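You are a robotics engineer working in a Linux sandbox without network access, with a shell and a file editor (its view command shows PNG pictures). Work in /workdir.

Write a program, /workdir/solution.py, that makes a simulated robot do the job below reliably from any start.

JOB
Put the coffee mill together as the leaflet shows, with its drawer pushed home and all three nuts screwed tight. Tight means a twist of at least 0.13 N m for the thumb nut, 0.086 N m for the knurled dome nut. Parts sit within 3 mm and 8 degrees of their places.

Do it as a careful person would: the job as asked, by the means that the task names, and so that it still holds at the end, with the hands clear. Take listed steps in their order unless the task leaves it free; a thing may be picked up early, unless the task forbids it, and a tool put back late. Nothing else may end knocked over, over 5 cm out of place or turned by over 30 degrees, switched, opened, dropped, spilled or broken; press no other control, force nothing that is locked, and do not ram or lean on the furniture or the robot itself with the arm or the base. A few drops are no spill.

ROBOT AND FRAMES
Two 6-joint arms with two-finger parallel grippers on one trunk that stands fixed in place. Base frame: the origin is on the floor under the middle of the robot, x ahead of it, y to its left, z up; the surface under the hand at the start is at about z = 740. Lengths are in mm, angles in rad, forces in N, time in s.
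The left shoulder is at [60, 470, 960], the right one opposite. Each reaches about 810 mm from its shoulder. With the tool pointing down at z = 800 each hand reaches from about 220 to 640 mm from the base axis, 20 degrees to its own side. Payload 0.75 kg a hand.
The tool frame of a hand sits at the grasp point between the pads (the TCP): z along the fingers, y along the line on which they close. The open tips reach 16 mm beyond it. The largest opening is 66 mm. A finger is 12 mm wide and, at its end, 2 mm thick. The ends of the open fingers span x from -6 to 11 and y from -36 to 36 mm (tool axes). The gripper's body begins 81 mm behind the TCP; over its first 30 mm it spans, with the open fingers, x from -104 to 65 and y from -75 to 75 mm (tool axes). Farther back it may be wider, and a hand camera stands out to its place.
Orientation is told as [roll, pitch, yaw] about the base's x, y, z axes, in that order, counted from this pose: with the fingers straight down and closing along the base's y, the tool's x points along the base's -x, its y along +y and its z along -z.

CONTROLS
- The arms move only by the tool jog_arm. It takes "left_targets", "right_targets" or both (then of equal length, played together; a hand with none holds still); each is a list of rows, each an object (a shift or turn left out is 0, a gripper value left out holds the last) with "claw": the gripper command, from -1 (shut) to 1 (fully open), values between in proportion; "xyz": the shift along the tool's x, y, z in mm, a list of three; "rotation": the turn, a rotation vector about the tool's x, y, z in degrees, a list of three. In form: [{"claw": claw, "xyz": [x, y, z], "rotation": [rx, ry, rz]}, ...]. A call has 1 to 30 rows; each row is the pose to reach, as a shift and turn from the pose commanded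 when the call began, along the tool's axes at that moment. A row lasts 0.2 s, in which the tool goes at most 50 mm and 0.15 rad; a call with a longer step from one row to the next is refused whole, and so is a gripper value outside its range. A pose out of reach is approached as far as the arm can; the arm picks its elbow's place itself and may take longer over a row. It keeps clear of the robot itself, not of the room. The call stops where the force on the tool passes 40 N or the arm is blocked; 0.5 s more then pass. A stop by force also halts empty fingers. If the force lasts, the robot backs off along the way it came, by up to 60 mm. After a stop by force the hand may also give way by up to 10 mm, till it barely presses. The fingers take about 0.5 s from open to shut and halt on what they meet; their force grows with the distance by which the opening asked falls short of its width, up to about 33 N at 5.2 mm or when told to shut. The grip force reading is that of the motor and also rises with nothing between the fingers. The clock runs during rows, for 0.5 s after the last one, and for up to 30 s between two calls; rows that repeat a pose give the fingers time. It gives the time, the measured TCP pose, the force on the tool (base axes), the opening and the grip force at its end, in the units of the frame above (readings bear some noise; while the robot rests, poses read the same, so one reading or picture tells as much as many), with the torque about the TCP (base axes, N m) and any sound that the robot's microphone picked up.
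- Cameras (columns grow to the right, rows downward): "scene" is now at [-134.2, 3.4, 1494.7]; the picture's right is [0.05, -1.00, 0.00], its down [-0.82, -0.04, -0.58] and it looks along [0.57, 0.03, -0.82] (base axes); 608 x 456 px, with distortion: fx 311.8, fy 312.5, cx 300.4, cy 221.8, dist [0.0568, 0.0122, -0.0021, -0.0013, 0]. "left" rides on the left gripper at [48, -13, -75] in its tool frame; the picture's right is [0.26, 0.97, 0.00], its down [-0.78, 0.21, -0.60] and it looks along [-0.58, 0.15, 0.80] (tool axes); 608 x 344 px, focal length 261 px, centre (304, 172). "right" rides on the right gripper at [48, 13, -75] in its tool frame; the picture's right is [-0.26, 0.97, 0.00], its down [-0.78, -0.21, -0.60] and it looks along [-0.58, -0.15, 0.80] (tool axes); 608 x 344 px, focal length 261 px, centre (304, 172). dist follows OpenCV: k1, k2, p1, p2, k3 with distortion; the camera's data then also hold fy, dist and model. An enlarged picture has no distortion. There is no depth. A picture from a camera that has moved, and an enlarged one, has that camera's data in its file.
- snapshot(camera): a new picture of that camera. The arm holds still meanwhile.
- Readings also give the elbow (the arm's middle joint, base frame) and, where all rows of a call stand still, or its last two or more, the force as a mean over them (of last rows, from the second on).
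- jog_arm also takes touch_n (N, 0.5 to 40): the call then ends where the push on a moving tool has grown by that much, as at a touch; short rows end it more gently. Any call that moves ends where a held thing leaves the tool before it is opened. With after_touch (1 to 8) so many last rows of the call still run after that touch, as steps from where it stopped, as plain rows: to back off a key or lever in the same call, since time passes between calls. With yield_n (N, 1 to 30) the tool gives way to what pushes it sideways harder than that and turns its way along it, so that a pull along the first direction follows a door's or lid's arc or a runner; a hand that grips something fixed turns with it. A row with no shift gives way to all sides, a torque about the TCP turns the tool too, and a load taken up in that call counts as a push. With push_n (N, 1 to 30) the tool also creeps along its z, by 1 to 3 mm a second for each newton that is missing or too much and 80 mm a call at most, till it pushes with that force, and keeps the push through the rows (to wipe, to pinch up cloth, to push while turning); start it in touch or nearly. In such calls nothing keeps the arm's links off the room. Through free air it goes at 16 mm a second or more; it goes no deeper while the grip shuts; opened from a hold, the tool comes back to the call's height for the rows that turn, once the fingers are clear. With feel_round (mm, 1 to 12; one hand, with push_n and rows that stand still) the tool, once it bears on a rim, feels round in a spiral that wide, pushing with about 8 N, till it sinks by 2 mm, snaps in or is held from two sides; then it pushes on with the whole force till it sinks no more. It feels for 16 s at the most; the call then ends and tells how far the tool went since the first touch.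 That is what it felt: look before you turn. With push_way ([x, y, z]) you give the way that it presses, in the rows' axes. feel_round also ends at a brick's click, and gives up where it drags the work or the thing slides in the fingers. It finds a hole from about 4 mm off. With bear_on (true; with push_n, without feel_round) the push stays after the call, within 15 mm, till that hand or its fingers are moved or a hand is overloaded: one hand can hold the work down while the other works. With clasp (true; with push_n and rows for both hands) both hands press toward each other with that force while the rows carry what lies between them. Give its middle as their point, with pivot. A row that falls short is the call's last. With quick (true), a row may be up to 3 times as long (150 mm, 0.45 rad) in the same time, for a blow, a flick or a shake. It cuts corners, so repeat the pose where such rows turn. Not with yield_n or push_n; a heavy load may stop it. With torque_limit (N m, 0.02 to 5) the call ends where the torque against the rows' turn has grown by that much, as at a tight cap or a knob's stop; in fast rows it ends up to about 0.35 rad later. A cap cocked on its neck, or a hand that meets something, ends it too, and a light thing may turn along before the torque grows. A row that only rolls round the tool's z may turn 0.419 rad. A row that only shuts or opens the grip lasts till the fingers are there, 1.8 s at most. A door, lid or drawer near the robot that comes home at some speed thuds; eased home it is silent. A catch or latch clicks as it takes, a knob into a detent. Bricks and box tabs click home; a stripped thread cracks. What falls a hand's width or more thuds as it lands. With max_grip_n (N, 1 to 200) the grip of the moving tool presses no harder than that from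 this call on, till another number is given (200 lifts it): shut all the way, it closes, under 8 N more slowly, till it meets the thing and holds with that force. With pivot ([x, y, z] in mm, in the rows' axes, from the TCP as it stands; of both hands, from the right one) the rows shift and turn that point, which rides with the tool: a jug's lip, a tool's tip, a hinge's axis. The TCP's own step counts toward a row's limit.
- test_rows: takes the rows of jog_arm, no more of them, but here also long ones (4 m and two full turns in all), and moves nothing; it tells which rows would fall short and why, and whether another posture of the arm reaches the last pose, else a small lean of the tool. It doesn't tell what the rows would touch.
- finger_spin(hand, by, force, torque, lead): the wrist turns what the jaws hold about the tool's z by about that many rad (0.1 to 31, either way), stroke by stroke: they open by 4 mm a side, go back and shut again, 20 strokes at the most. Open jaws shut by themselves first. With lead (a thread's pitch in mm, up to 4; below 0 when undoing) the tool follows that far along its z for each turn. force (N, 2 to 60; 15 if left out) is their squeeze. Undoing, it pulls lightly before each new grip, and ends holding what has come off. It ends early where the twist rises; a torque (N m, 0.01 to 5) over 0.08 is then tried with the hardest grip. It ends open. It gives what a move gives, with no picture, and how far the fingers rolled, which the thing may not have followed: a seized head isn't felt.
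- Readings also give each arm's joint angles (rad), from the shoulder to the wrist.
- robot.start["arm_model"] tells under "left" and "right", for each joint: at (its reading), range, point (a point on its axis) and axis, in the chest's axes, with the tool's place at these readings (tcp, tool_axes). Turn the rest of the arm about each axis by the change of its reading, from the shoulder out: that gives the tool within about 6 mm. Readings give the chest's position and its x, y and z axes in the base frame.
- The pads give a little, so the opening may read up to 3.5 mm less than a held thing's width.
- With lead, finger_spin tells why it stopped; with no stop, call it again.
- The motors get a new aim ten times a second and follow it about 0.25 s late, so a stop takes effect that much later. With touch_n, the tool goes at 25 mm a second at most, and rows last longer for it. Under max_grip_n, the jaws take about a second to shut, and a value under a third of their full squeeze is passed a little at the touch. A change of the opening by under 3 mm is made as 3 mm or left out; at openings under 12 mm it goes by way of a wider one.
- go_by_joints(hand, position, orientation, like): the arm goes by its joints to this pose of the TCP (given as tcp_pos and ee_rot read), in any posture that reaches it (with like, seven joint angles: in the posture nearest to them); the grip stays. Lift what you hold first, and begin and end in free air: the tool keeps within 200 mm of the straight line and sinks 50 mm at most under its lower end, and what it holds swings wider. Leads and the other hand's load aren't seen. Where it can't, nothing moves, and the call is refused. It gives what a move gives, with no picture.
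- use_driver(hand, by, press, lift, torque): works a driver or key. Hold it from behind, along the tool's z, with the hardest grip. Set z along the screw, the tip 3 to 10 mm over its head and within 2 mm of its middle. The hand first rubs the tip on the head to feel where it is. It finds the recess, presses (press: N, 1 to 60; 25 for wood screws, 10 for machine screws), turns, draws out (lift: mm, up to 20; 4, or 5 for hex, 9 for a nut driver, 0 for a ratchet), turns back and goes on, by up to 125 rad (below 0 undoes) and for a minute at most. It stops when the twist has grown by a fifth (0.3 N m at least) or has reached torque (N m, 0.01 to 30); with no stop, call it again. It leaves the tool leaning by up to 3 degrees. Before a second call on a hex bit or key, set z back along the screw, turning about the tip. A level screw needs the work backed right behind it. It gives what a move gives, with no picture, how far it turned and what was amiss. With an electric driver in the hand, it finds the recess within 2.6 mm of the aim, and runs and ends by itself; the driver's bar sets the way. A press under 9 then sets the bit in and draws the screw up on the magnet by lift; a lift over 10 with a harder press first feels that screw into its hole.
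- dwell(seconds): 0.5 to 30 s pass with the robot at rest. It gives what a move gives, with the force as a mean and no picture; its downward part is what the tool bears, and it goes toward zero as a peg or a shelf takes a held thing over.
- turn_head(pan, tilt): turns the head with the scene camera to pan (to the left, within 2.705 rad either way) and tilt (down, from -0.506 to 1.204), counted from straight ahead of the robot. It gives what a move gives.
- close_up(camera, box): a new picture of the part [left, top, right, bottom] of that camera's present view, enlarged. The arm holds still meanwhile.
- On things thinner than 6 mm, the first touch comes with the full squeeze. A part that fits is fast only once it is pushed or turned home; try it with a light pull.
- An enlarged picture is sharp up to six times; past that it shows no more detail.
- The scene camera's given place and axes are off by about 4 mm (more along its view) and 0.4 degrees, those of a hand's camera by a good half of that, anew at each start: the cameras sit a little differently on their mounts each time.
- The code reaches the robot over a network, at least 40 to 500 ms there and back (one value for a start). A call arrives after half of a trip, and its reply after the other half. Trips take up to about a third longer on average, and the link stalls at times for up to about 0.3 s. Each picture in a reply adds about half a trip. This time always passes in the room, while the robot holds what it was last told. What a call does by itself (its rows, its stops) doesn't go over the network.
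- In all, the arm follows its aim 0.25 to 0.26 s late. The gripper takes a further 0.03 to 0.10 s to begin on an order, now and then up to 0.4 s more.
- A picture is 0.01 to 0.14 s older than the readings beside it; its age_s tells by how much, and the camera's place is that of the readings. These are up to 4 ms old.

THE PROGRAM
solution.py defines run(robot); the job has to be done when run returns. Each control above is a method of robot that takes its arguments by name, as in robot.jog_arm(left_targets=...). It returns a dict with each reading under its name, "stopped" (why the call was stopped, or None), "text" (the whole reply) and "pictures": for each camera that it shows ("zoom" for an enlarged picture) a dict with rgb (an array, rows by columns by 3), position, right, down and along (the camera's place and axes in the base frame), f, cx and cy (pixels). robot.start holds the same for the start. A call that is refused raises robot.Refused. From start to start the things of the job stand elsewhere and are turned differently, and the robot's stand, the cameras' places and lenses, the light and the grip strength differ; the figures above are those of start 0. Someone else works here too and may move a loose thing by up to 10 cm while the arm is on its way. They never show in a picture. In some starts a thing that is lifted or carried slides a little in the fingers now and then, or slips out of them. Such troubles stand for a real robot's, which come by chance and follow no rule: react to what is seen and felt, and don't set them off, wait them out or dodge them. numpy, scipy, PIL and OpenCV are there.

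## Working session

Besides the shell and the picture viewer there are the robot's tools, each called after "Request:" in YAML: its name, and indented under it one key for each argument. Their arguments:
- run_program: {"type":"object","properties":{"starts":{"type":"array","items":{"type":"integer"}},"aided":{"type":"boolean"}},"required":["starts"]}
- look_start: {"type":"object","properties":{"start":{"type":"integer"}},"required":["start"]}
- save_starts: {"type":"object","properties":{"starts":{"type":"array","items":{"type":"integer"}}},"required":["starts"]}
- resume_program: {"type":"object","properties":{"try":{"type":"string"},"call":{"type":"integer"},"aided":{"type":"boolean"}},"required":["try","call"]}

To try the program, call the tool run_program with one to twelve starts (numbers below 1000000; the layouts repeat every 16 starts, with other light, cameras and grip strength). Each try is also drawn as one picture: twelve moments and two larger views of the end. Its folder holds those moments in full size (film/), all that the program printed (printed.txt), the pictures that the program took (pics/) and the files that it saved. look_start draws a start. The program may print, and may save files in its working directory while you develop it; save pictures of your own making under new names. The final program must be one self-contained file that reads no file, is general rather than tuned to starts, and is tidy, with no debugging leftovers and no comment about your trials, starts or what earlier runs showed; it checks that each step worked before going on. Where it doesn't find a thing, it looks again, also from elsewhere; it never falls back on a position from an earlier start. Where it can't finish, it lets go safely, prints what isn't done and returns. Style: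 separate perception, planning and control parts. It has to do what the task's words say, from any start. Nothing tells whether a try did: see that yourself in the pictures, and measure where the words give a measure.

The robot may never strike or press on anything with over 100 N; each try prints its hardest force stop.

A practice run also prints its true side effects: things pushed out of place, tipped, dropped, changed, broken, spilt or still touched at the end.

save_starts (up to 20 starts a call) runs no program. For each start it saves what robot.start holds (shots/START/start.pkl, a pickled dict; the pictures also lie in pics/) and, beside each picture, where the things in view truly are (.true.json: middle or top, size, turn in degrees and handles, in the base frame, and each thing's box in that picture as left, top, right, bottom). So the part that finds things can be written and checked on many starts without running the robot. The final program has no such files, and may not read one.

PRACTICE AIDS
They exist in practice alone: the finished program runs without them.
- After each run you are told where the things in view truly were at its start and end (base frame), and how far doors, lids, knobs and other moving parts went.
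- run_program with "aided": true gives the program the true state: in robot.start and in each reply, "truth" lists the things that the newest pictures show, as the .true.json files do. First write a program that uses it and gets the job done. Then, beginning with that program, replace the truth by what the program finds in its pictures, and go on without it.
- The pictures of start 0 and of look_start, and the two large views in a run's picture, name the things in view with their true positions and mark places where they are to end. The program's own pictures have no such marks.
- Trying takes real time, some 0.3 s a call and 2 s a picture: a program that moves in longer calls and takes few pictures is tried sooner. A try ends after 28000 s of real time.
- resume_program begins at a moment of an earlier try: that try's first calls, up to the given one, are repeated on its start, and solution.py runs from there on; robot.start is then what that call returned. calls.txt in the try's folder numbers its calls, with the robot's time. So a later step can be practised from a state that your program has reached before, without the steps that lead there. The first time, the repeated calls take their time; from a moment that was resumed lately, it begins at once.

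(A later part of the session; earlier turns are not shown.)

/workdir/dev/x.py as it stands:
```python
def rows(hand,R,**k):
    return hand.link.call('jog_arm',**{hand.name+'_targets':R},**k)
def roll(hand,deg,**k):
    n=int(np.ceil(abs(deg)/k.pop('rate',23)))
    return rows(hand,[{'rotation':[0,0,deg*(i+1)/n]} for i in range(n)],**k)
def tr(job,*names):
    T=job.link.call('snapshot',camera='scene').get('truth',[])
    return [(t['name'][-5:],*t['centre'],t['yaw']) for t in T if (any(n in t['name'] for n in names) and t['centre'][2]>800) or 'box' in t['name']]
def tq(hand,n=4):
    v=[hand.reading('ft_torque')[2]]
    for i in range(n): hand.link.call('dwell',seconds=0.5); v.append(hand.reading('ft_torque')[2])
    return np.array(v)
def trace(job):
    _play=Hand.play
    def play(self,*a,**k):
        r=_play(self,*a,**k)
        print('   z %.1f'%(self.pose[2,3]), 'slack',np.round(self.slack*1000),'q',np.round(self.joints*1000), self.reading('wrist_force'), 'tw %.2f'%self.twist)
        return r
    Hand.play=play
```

Request:
run_program:
  starts: [65,68,69,70,71,72,56,61]
  aided: true

```text
start 65: the program ran to its end; ended at 139 s after 73 calls; force stops 0; side effects: mill nut0 is still touched; picture: runs/052_start65/film.png
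truly, at the start (base frame, mm): coffee mill box middle [585.0, 14.0, 791.0], turned 80.0 degrees; mill drawer middle [500.0, 296.0, 769.0], turned 143.0 degrees; ring burr middle [492.0, 176.0, 762.0], turned -5.0 degrees; burr spindle middle [667.0, 184.0, 804.0], turned -90.0 degrees; mill hopper middle [655.0, -205.0, 776.0], turned -90.0 degrees; mill crank middle [423.0, -264.0, 758.0], turned 24.0 degrees; thumb nut middle [553.0, -165.0, 758.0], turned -104.0 degrees; thumb nut middle [494.0, -156.0, 758.0], turned 69.0 degrees; knurled dome nut middle [576.0, -355.0, 750.0], turned -166.0 degrees; hopper board middle [595.0, -205.0, 745.0], turned -90.0 degrees
truly, at the end (base frame, mm): coffee mill box middle [585.0, 14.0, 791.0], turned 80.0 degrees; mill drawer middle [500.0, 296.0, 769.0], turned 143.0 degrees; burr spindle middle [667.0, 184.0, 804.0], turned -90.0 degrees; mill hopper middle [655.0, -205.0, 776.0], turned -90.0 degrees; mill crank middle [423.0, -264.0, 758.0], turned 24.0 degrees; thumb nut middle [331.0, 232.0, 774.0], turned -179.0 degrees; thumb nut middle [494.0, -156.0, 758.0], turned 69.0 degrees; knurled dome nut middle [576.0, -355.0, 750.0], turned -166.0 degrees; burr board middle [597.0, 229.0, 752.0], turned -90.0 degrees
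Could not go on there is no room to put the thumb nut down

start 68: the program ran to its end; ended at 378 s after 216 calls; force stops 0; side effects: none; picture: runs/052_start68/film.png
truly, at the start (base frame, mm): coffee mill box middle [525.0, 17.0, 791.0], turned -79.0 degrees; mill drawer middle [474.0, 335.0, 767.0], turned -109.0 degrees; ring burr middle [447.0, 147.0, 762.0], turned 16.0 degrees; burr spindle middle [620.0, 181.0, 804.0], turned -89.0 degrees; mill hopper middle [621.0, -198.0, 776.0], turned -89.0 degrees; mill crank middle [433.0, -246.0, 768.0], turned -46.0 degrees; thumb nut middle [442.0, -136.0, 758.0], turned -4.0 degrees; thumb nut middle [533.0, -209.0, 758.0], turned -153.0 degrees; knurled dome nut middle [445.0, -335.0, 750.0], turned -177.0 degrees; burr board middle [549.0, 224.0, 752.0], turned -89.0 degrees; hopper board middle [561.0, -199.0, 745.0], turned -89.0 degrees
truly, at the end (base frame, mm): coffee mill box middle [525.0, 17.0, 791.0], turned -79.0 degrees; mill drawer middle [474.0, 335.0, 767.0], turned -109.0 degrees; ring burr middle [447.0, 147.0, 762.0], turned 16.0 degrees; burr spindle middle [620.0, 181.0, 804.0], turned -89.0 degrees; mill hopper middle [621.0, -198.0, 776.0], turned -89.0 degrees; mill crank middle [433.0, -246.0, 768.0], turned -46.0 degrees; thumb nut middle [330.0, 226.0, 748.0], turned -23.0 degrees; thumb nut middle [533.0, -209.0, 758.0], turned -153.0 degrees; knurled dome nut middle [445.0, -335.0, 750.0], turned -177.0 degrees; burr board middle [549.0, 224.0, 752.0], turned -89.0 degrees

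start 69: the program ran to its end; ended at 365 s after 229 calls; force stops 0; side effects: none; picture: runs/052_start69/film.png
truly, at the start (base frame, mm): coffee mill box middle [487.0, 61.0, 791.0], turned -94.0 degrees; mill drawer middle [477.0, 384.0, 767.0], turned -156.0 degrees; ring burr middle [460.0, 189.0, 762.0], turned 163.0 degrees; burr spindle middle [615.0, 230.0, 804.0], turned -90.0 degrees; mill hopper middle [622.0, -266.0, 775.0], turned 92.0 degrees; mill crank middle [502.0, -296.0, 758.0], turned 144.0 degrees; thumb nut middle [443.0, -150.0, 758.0], turned 40.0 degrees; thumb nut middle [522.0, -66.0, 758.0], turned -99.0 degrees; knurled dome nut middle [369.0, -194.0, 750.0], turned -111.0 degrees; hopper board middle [545.0, -155.0, 745.0], turned -90.0 degrees; burr board middle [545.0, 275.0, 752.0], turned -90.0 degrees
truly, at the end (base frame, mm): coffee mill box middle [487.0, 61.0, 791.0], turned -94.0 degrees; mill drawer middle [477.0, 384.0, 767.0], turned -156.0 degrees; ring burr middle [460.0, 189.0, 762.0], turned 163.0 degrees; burr spindle middle [615.0, 230.0, 804.0], turned -90.0 degrees; mill hopper middle [622.0, -266.0, 775.0], turned 92.0 degrees; mill crank middle [502.0, -296.0, 758.0], turned 144.0 degrees; thumb nut middle [443.0, -150.0, 758.0], turned 40.0 degrees; thumb nut middle [336.0, 227.0, 748.0], turned -68.0 degrees; knurled dome nut middle [369.0, -194.0, 750.0], turned -111.0 degrees; burr board middle [545.0, 275.0, 752.0], turned -90.0 degrees

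start 70: the program crashed; ended at 47 s after 22 calls; force stops 0; side effects: none; picture: runs/052_start70/film.png
truly, at the start (base frame, mm): coffee mill box middle [520.0, 9.0, 791.0], turned -92.0 degrees; mill drawer middle [459.0, 285.0, 769.0], turned -27.0 degrees; ring burr middle [562.0, 181.0, 762.0], turned 32.0 degrees; burr spindle middle [626.0, 194.0, 804.0], turned -86.0 degrees; mill hopper middle [613.0, -192.0, 776.0], turned 100.0 degrees; mill crank middle [472.0, -265.0, 768.0], turned 86.0 degrees; thumb nut middle [521.0, -129.0, 758.0], turned 50.0 degrees; thumb nut middle [476.0, -138.0, 758.0], turned -129.0 degrees; knurled dome nut middle [401.0, -288.0, 750.0], turned 174.0 degrees; burr board middle [554.0, 235.0, 752.0], turned -86.0 degrees; hopper board middle [545.0, -205.0, 745.0], turned -90.0 degrees
truly, at the end (base frame, mm): coffee mill box middle [520.0, 9.0, 791.0], turned -92.0 degrees; mill drawer middle [459.0, 285.0, 769.0], turned -27.0 degrees; ring burr middle [562.0, 181.0, 762.0], turned 32.0 degrees; burr spindle middle [626.0, 194.0, 804.0], turned -86.0 degrees; mill hopper middle [613.0, -192.0, 776.0], turned 100.0 degrees; mill crank middle [472.0, -265.0, 768.0], turned 86.0 degrees; thumb nut middle [474.0, -189.0, 758.0], turned 57.0 degrees; thumb nut middle [476.0, -138.0, 758.0], turned -129.0 degrees; knurled dome nut middle [401.0, -288.0, 750.0], turned 174.0 degrees; hopper board middle [545.0, -205.0, 745.0], turned -90.0 degrees; coffee mill leaflet middle [809.0, 45.0, 873.0], turned -89.0 degrees; burr board middle [554.0, 235.0, 752.0], turned -86.0 degrees
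Traceback (most recent call last):
  File "solution.py", line 16, in run
    pick(job,job.hands[name],nut,grip); put_down(job,job.hands[name],rests)
    ~~~~^^^^^^^^^^^^^^^^^^^^^^^^^^^^^^
  File "/workdir/src/h_job.py", line 140, in pick
    job.sight_part(hand, thing, 4.0, thing.stance.doubt(1.5, 2.0, 3.0))
    ~~~~~~~~~~~~~~^^^^^^^^^^^^^^^^^^^^^^^^^^^^^^^^^^^^^^^^^^^^^^^^^^^^^
  File "/workdir/src/h_job.py", line 55, in sight_part
    raise Trouble(f"the {thing.kind.name} is not where it was")
<run_path>.Trouble: the thumb nut is not where it was

start 71: the program ran to its end; ended at 468 s after 231 calls; force stops 0; side effects: none; picture: runs/052_start71/film.png
truly, at the start (base frame, mm): coffee mill box middle [496.0, 7.0, 791.0], turned 20.0 degrees; mill drawer middle [445.0, 291.0, 769.0], turned -58.0 degrees; ring burr middle [616.0, 273.0, 762.0], turned -27.0 degrees; burr spindle middle [626.0, 179.0, 804.0], turned -88.0 degrees; mill hopper middle [630.0, -248.0, 776.0], turned -92.0 degrees; mill crank middle [480.0, -226.0, 768.0], turned 20.0 degrees; thumb nut middle [536.0, -116.0, 758.0], turned 176.0 degrees; thumb nut middle [471.0, -120.0, 758.0], turned -70.0 degrees; knurled dome nut middle [459.0, -308.0, 760.0], turned 31.0 degrees; hopper board middle [545.0, -205.0, 745.0], turned -90.0 degrees; burr board middle [555.0, 221.0, 752.0], turned -88.0 degrees
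truly, at the end (base frame, mm): coffee mill box middle [496.0, 7.0, 791.0], turned 20.0 degrees; mill drawer middle [445.0, 291.0, 769.0], turned -58.0 degrees; ring burr middle [616.0, 273.0, 762.0], turned -27.0 degrees; burr spindle middle [626.0, 179.0, 804.0], turned -88.0 degrees; mill hopper middle [630.0, -248.0, 776.0], turned -92.0 degrees; mill crank middle [480.0, -226.0, 768.0], turned 20.0 degrees; thumb nut middle [334.0, 226.0, 748.0], turned 52.0 degrees; thumb nut middle [471.0, -120.0, 758.0], turned -70.0 degrees; knurled dome nut middle [459.0, -308.0, 760.0], turned 31.0 degrees; burr board middle [555.0, 221.0, 752.0], turned -88.0 degrees; hopper board middle [545.0, -205.0, 745.0], turned -90.0 degrees

start 72: the program ran to its end; ended at 101 s after 64 calls; force stops 0; side effects: none; picture: runs/052_start72/film.png
truly, at the start (base frame, mm): coffee mill box middle [459.0, 16.0, 791.0], turned -114.0 degrees; mill drawer middle [536.0, 329.0, 769.0], turned -148.0 degrees; ring burr middle [570.0, 181.0, 762.0], turned -36.0 degrees; burr spindle middle [636.0, 201.0, 804.0], turned -84.0 degrees; mill hopper middle [644.0, -262.0, 776.0], turned 2.0 degrees; mill crank middle [408.0, -277.0, 765.0], turned 59.0 degrees; thumb nut middle [475.0, -126.0, 758.0], turned -129.0 degrees; thumb nut middle [521.0, -141.0, 758.0], turned -173.0 degrees; knurled dome nut middle [496.0, -332.0, 750.0], turned 156.0 degrees; burr board middle [562.0, 238.0, 752.0], turned -84.0 degrees; hopper board middle [545.0, -205.0, 745.0], turned -90.0 degrees
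truly, at the end (base frame, mm): coffee mill box middle [459.0, 16.0, 791.0], turned -114.0 degrees; mill drawer middle [536.0, 329.0, 769.0], turned -148.0 degrees; ring burr middle [570.0, 181.0, 762.0], turned -36.0 degrees; burr spindle middle [636.0, 201.0, 804.0], turned -84.0 degrees; mill hopper middle [644.0, -262.0, 776.0], turned 2.0 degrees; mill crank middle [408.0, -277.0, 765.0], turned 59.0 degrees; thumb nut middle [334.0, 228.0, 749.0], turned -179.0 degrees; thumb nut middle [521.0, -141.0, 758.0], turned -173.0 degrees; knurled dome nut middle [496.0, -332.0, 750.0], turned 156.0 degrees; burr board middle [562.0, 238.0, 752.0], turned -84.0 degrees
Could not go on 'NoneType' object has no attribute 'pose'

start 56: the program ran to its end; ended at 105 s after 68 calls; force stops 0; side effects: none; picture: runs/052_start56/film.png
truly, at the start (base frame, mm): coffee mill box middle [459.0, 16.0, 791.0], turned -114.0 degrees; mill drawer middle [536.0, 329.0, 769.0], turned -148.0 degrees; ring burr middle [570.0, 181.0, 762.0], turned -36.0 degrees; burr spindle middle [636.0, 201.0, 804.0], turned -84.0 degrees; mill hopper middle [644.0, -262.0, 776.0], turned 2.0 degrees; mill crank middle [408.0, -277.0, 765.0], turned 59.0 degrees; thumb nut middle [475.0, -126.0, 758.0], turned -129.0 degrees; thumb nut middle [521.0, -141.0, 758.0], turned -173.0 degrees; knurled dome nut middle [496.0, -332.0, 750.0], turned 156.0 degrees; burr board middle [562.0, 238.0, 752.0], turned -84.0 degrees; hopper board middle [545.0, -205.0, 745.0], turned -90.0 degrees
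truly, at the end (base frame, mm): coffee mill box middle [459.0, 16.0, 791.0], turned -114.0 degrees; mill drawer middle [536.0, 329.0, 769.0], turned -148.0 degrees; ring burr middle [570.0, 181.0, 762.0], turned -36.0 degrees; burr spindle middle [636.0, 201.0, 804.0], turned -84.0 degrees; mill hopper middle [644.0, -262.0, 776.0], turned 2.0 degrees; mill crank middle [408.0, -277.0, 765.0], turned 59.0 degrees; thumb nut middle [335.0, 227.0, 749.0], turned -179.0 degrees; thumb nut middle [521.0, -141.0, 758.0], turned -173.0 degrees; knurled dome nut middle [496.0, -332.0, 750.0], turned 156.0 degrees; burr board middle [562.0, 238.0, 752.0], turned -84.0 degrees
Could not go on 'NoneType' object has no attribute 'pose'

start 61: the program ran to its end; ended at 139 s after 67 calls; force stops 0; side effects: none; picture: runs/052_start61/film.png
truly, at the start (base frame, mm): coffee mill box middle [439.0, 14.0, 791.0], turned -64.0 degrees; mill drawer middle [589.0, 280.0, 769.0], turned 63.0 degrees; ring burr middle [446.0, 158.0, 762.0], turned 74.0 degrees; burr spindle middle [615.0, 180.0, 804.0], turned -90.0 degrees; mill hopper middle [605.0, -205.0, 776.0], turned -90.0 degrees; mill crank middle [390.0, -278.0, 764.0], turned -1.0 degrees; thumb nut middle [460.0, -139.0, 758.0], turned -5.0 degrees; thumb nut middle [520.0, -205.0, 758.0], turned 90.0 degrees; knurled dome nut middle [475.0, -255.0, 760.0], turned 70.0 degrees; hopper board middle [545.0, -205.0, 745.0], turned -90.0 degrees; burr board middle [545.0, 225.0, 752.0], turned -90.0 degrees
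truly, at the end (base frame, mm): coffee mill box middle [439.0, 14.0, 791.0], turned -64.0 degrees; mill drawer middle [589.0, 280.0, 769.0], turned 63.0 degrees; ring burr middle [446.0, 158.0, 762.0], turned 74.0 degrees; burr spindle middle [615.0, 180.0, 804.0], turned -90.0 degrees; mill hopper middle [605.0, -205.0, 776.0], turned -90.0 degrees; mill crank middle [390.0, -278.0, 764.0], turned -1.0 degrees; thumb nut middle [334.0, 228.0, 749.0], turned 179.0 degrees; thumb nut middle [520.0, -205.0, 758.0], turned 90.0 degrees; knurled dome nut middle [475.0, -255.0, 760.0], turned 70.0 degrees; burr board middle [545.0, 225.0, 752.0], turned -90.0 degrees
Could not go on 'NoneType' object has no attribute 'pose'
```

```bash
cd /workdir && ls && grep "LAY\|AT \|Could\|PUT" runs/052_start*/log.txt | cut -c1-200 | head -120
```

```text
__pycache__
build.py
dev
mont.py
pics
runs
shots
solution.py
solution_048.py
src
src_035
src_037
src_038
src_047
start0
runs/052_start56/log.txt:PUT thumb nut [290.  90. 740.] 45 0 0.7630357996970136
runs/052_start56/log.txt:LAY
runs/052_start56/log.txt:PUT thumb nut [330. 238. 750.] -90 90 0.038755626412495484
runs/052_start56/log.txt:   AT held [335.0, 227.0, 749.0] -179.0 90 [1.3 1.1 7.6]
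runs/052_start56/log.txt:   AT open [335.0, 227.0, 749.0] -179.0 90 [ 1.8 -0.2  3. ]
runs/052_start56/log.txt:   AT back [335.0, 227.0, 749.0] -179.0 90 [ 4.4 -2.3 -7.1]
runs/052_start56/log.txt:Could not go on 'NoneType' object has no attribute 'pose'
runs/052_start61/log.txt:PUT thumb nut [290.  90. 740.] 0 0 1.8986804687675578
runs/052_start61/log.txt:LAY
runs/052_start61/log.txt:PUT thumb nut [330. 238. 750.] -90 90 0.04286587841517201
runs/052_start61/log.txt:   AT held [333.0, 228.0, 750.0] 179.0 90 [-1.9  1.3 -7.2]
runs/052_start61/log.txt:   AT open [334.0, 228.0, 749.0] 179.0 90 [-0.1  0.9 -7.5]
runs/052_start61/log.txt:   AT back [334.0, 228.0, 749.0] 179.0 90 [ 5.6 -1.2 -6.1]
runs/052_start61/log.txt:Could not go on 'NoneType' object has no attribute 'pose'
runs/052_start65/log.txt:PUT thumb nut [290.  90. 740.] 60 0 0.6690468232592998
runs/052_start65/log.txt:LAY
runs/052_start65/log.txt:PUT thumb nut [330. 238. 750.] -90 90 0.03575023038517178
runs/052_start65/log.txt:   AT held [331.0, 231.0, 749.0] -179.0 90 [ 4.6 -0.8 -5.1]
runs/052_start65/log.txt:   AT open [331.0, 231.0, 749.0] -179.0 90 [ 1.9 -0.8 -4.2]
runs/052_start65/log.txt:   AT back [331.0, 231.0, 749.0] -179.0 90 [ 5.7 -2.3 -5.2]
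runs/052_start65/log.txt:PUT thumb nut [330. 230. 740.] 0 0 inf
runs/052_start65/log.txt:Could not go on there is no room to put the thumb nut down
runs/052_start68/log.txt:PUT thumb nut [290.  90. 740.] -30 0 0.6003801523191303
runs/052_start68/log.txt:LAY
runs/052_start68/log.txt:PUT thumb nut [330. 238. 750.] -90 90 0.03701655848687698
runs/052_start68/log.txt:   AT held [329.0, 227.0, 749.0] -179.0 91 [-3.   2.2 13.1]
runs/052_start68/log.txt:   AT open [329.0, 227.0, 749.0] -179.0 90 [ 2.1 -1.3  0.4]
runs/052_start68/log.txt:   AT back [329.0, 227.0, 749.0] -179.0 90 [ 3.8 -1.4 -2.7]
runs/052_start68/log.txt:PUT thumb nut [330. 230. 740.] -90 0 0.030220640621449784
runs/052_start68/log.txt:LAY
runs/052_start68/log.txt:PUT thumb nut [330. 238. 750.] -90 90 0.03170938602733337
runs/052_start68/log.txt:   AT held [329.0, 228.0, 749.0] 0.0 89 [-5.6  5.2 14.8]
runs/052_start68/log.txt:   AT open [329.0, 227.0, 749.0] 1.0 90 [0.  0.  0.9]
runs/052_start68/log.txt:   AT back [329.0, 227.0, 749.0] 1.0 90 [ 2.5 -1.7 -6.3]
runs/052_start68/log.txt:PUT thumb nut [330. 230. 740.] -90 0 0.03296872878180687
runs/052_start68/log.txt:LAY
runs/052_start68/log.txt:PUT thumb nut [330. 238. 750.] -90 90 0.039506807561274684
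runs/052_start68/log.txt:   AT held [328.0, 226.0, 749.0] -180.0 90 [-6.6  4.2 14. ]
runs/052_start68/log.txt:   AT open [328.0, 226.0, 749.0] -180.0 90 [ 2.3 -0.7 -0.6]
runs/052_start68/log.txt:   AT back [328.0, 226.0, 749.0] -180.0 90 [ 1.8 -0.5 -6. ]
runs/052_start68/log.txt:PUT thumb nut [330. 230. 740.] -90 0 0.034605910287226094
runs/052_start68/log.txt:LAY
runs/052_start68/log.txt:PUT thumb nut [330. 238. 750.] -90 90 0.03548285211008078
runs/052_start68/log.txt:   AT held [330.0, 227.0, 749.0] 0.0 89 [-6.9  4.9 11.6]
runs/052_start68/log.txt:   AT open [330.0, 226.0, 749.0] 0.0 90 [ 2.7 -0.4 -0.2]
runs/052_start68/log.txt:   AT back [330.0, 226.0, 749.0] 0.0 90 [-2.3 -0.3  1.8]
runs/052_start68/log.txt:PUT thumb nut [330. 230. 740.] -90 0 0.034435533505048264
runs/052_start69/log.txt:PUT thumb nut [290.  90. 740.] 30 0 0.4500966965750258
runs/052_start69/log.txt:LAY
runs/052_start69/log.txt:PUT thumb nut [330. 238. 750.] -90 90 0.03800924583548769
runs/052_start69/log.txt:   AT held [338.0, 228.0, 750.0] -179.0 90 [ 1.8 -1.6 -3.6]
runs/052_start69/log.txt:   AT open [341.0, 228.0, 749.0] -180.0 90 [-0.7 -1.1  0.4]
runs/052_start69/log.txt:   AT back [341.0, 228.0, 749.0] -180.0 90 [-0.4 -0.1  1. ]
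runs/052_start69/log.txt:PUT thumb nut [330. 230. 740.] -90 0 0.03700444641025851
runs/052_start69/log.txt:LAY
runs/052_start69/log.txt:PUT thumb nut [330. 238. 750.] -90 90 0.0331044862541279
runs/052_start69/log.txt:   AT held [339.0, 228.0, 750.0] 1.0 90 [ 1.9 -0.6 -2.2]
runs/052_start69/log.txt:   AT open [340.0, 228.0, 749.0] 1.0 90 [-2.  -1.  -3.2]
runs/052_start69/log.txt:   AT back [340.0, 228.0, 749.0] 1.0 90 [ 2.  -0.1  1.2]
runs/052_start69/log.txt:PUT thumb nut [330. 230. 740.] -90 0 0.034281032654104246
runs/052_start69/log.txt:LAY
runs/052_start69/log.txt:PUT thumb nut [330. 238. 750.] -90 90 0.03858127820448529
runs/052_start69/log.txt:   AT held [340.0, 229.0, 750.0] -179.0 90 [ 1.7  1.3 -7. ]
runs/052_start69/log.txt:   AT open [342.0, 228.0, 749.0] -179.0 90 [-0.9 -0.3 -1. ]
runs/052_start69/log.txt:   AT back [342.0, 228.0, 749.0] -179.0 90 [-0.5  0.5  2.2]
runs/052_start69/log.txt:PUT thumb nut [330. 230. 740.] -90 0 0.03299767651641286
runs/052_start69/log.txt:LAY
runs/052_start69/log.txt:PUT thumb nut [330. 238. 750.] -90 90 0.03367101666253258
runs/052_start69/log.txt:   AT held [337.0, 228.0, 749.0] 1.0 90 [-2.5 -1.3 -3.7]
runs/052_start69/log.txt:   AT open [337.0, 228.0, 749.0] 1.0 90 [ 0.6 -0.1 -3.9]
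runs/052_start69/log.txt:   AT back [337.0, 228.0, 749.0] 1.0 90 [-0.9 -0.4  0.5]
runs/052_start69/log.txt:PUT thumb nut [330. 230. 740.] -90 0 0.03481373894558252
runs/052_start71/log.txt:PUT thumb nut [290.  90. 740.] 15 0 0.46548906481989666
runs/052_start71/log.txt:LAY
runs/052_start71/log.txt:PUT thumb nut [330. 238. 750.] -90 90 0.04016148024493078
runs/052_start71/log.txt:   AT held [335.0, 226.0, 749.0] 0.0 90 [ 0.4  0.4 -4.1]
runs/052_start71/log.txt:   AT open [335.0, 226.0, 749.0] 0.0 90 [ 0.3  0.5 -3.2]
runs/052_start71/log.txt:   AT back [335.0, 226.0, 749.0] 0.0 90 [ 5.1 -1.2 -6.2]
runs/052_start71/log.txt:PUT thumb nut [330. 230. 740.] 75 0 0.060872516010439554
runs/052_start71/log.txt:LAY
runs/052_start71/log.txt:PUT thumb nut [330. 238. 750.] -90 90 0.10563357774118662
runs/052_start71/log.txt:   AT held [335.0, 227.0, 749.0] -180.0 90 [-3.2  2.2 -1.8]
runs/052_start71/log.txt:   AT open [336.0, 227.0, 749.0] -179.0 90 [ 2.5  1.7 -2.1]
runs/052_start71/log.txt:   AT back [336.0, 227.0, 749.0] -179.0 90 [ 5.4 -2.2 -5.7]
runs/052_start71/log.txt:PUT thumb nut [330. 230. 740.] 75 0 0.05955991271462357
runs/052_start71/log.txt:LAY
runs/052_start71/log.txt:PUT thumb nut [330. 238. 750.] -90 90 0.07770297295880371
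runs/052_start71/log.txt:   AT held [338.0, 226.0, 749.0] -1.0 90 [-2.6 -0.2 -1.3]
runs/052_start71/log.txt:   AT open [338.0, 226.0, 749.0] 0.0 90 [-0.9  1.  -0.2]
runs/052_start71/log.txt:   AT back [338.0, 226.0, 749.0] 0.0 90 [ 5.5 -1.6 -4.8]
runs/052_start71/log.txt:PUT thumb nut [330. 230. 740.] 75 0 0.06092937049972514
runs/052_start71/log.txt:LAY
runs/052_start71/log.txt:PUT thumb nut [330. 238. 750.] -90 90 0.03695502495306144
runs/052_start71/log.txt:   AT held [336.0, 227.0, 749.0] 180.0 90 [-3.9 -0.6 -0.4]
runs/052_start71/log.txt:   AT open [336.0, 227.0, 749.0] 180.0 90 [ 2.9 -0.8 -2.3]
runs/052_start71/log.txt:   AT back [336.0, 227.0, 749.0] 180.0 90 [ 4.8 -2.3 -4.6]
runs/052_start71/log.txt:PUT thumb nut [330. 230. 740.] 75 0 0.05579233983120279
runs/052_start72/log.txt:PUT thumb nut [290.  90. 740.] 45 0 1.2673339969230757
runs/052_start72/log.txt:LAY
runs/052_start72/log.txt:PUT thumb nut [330. 238. 750.] -90 90 0.03520399617374261
runs/052_start72/log.txt:   AT held [336.0, 228.0, 750.0] -179.0 90 [-0.8  2.  10.2]
runs/052_start72/log.txt:   AT open [334.0, 228.0, 749.0] -179.0 90 [ 0.4 -0.7  2.8]
runs/052_start72/log.txt:   AT back [334.0, 228.0, 749.0] -179.0 90 [ 4.9 -1.1 -6.7]
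runs/052_start72/log.txt:Could not go on 'NoneType' object has no attribute 'pose'
```

```bash
cd /workdir && wc -l src/* && cat build.py && cat dev/lay.py
```

```text
   207 src/a_geometry.py
   112 src/b_shapes.py
   241 src/c_fit.py
    52 src/d_cameras.py
   330 src/d_survey.py
    53 src/e_kin.py
   417 src/f_plan.py
   249 src/g_hand.py
   439 src/h_job.py
   211 src/i_steps.py
    50 src/j_run.py
  2361 total
"""python3 build.py [OUT]: joins src/*.py into one file without the #dev lines."""
import glob, sys
text = "\n".join(open(f).read() for f in sorted(glob.glob("/workdir/src/*.py")))
text = "".join(line for line in text.splitlines(True) if not line.rstrip().endswith("#dev"))
compile(text, "solution", "exec")
open(sys.argv[1] if len(sys.argv) > 1 else "/workdir/solution.py", "w").write(text)
exec(open('/workdir/dev/lib.py').read()); exec(open('/workdir/dev/x.py').read()); quiet()
def run(robot):
    job=Job(robot); b=job.bench
    if work(job,[TASKS[0]]): return
    ease=int(os.getcwd().split('start')[-1])%2; kind=KINDS['thumb nut']; arms={'right':job.arms['right']}
    def where(tag):
        T=[t for t in job.link.call('snapshot',camera='left').get('truth',[])+job.link.call('snapshot',camera='scene').get('truth',[]) if t['name']=='thumb nut' and t['centre'][1]>100]
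        print('   AT',tag,*([T[0]['centre'],T[0]['yaw'],T[0]['tilt']] if T else []),job.hands['left'].reading('wrist_force'))
    inner=Hand.release
    def release(hand,opening):
        if ease: hand.line(raised(hand.pose,0.7))
        where('held'); hand.load=None; hand.grip(opening); where('open'); hand.line(backed(hand.pose,55.0)); hand.grip(FULL_OPENING); where('back')
    nut=b.nearest('thumb nut'); b.loose.remove(nut); other=b.nearest('thumb nut'); b.loose.remove(other); b.cups.append(other.body); b.loose.append(nut)
    room=b.room(nut); rests=[r for r in list_rests(kind,room) if tilt_of(r)<10 and r[1,3]>0]
    _,name,grip=plan_pick(job.arms,nut,GRIPS['thumb nut'],rests,room)
    pick(job,job.hands[name],nut,grip); put_down(job,job.hands[name],rests)
    Hand.release=release; hand=job.hands['left']; left={'left':hand.arm}
    try:
      for n in range(4):
        nut=b.nearest('thumb nut'); b.loose.remove(nut); room=b.room()
        rests=[upright(330,230,TABLE_Z,y)@kind.stances[1].centred(kind.mesh) for y in (-90,90)]
        things=[Thing(kind,upright(*nut.middle[:2],TABLE_Z,y)@END_FOR_END) for y in range(0,360,15)]
        c=[plan_pick(left,t,SPARE_GRIPS['thumb nut'],rests,room) for t in things]; k=int(np.argmin([x[0] for x in c]))
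        b.loose.append(things[k]); pick(job,hand,things[k],c[k][2]); print('LAY'); put_down(job,hand,rests)
        nut=b.nearest('thumb nut'); room=b.room(nut); Hand.release=inner
        ups=[upright(330,230,TABLE_Z,y) for y in range(0,360,15)]
        _,_,grip=plan_pick(left,nut,GRIPS['thumb nut'],ups,room)
        try: pick(job,hand,nut,grip)
        except Trouble as t:
            print('Could not',t); where('lost'); job.look_round(); b.loose=[t for t in b.loose if t.kind.name!='thumb nut' or t.middle[1]>50]; job.search(kind); nut=b.nearest('thumb nut')
            pick(job,hand,nut,plan_pick(left,nut,GRIPS['thumb nut'],ups,b.room(nut))[2])
        put_down(job,hand,ups); Hand.release=release
    except (Trouble,AttributeError) as t: print('Could not go on',t)
```

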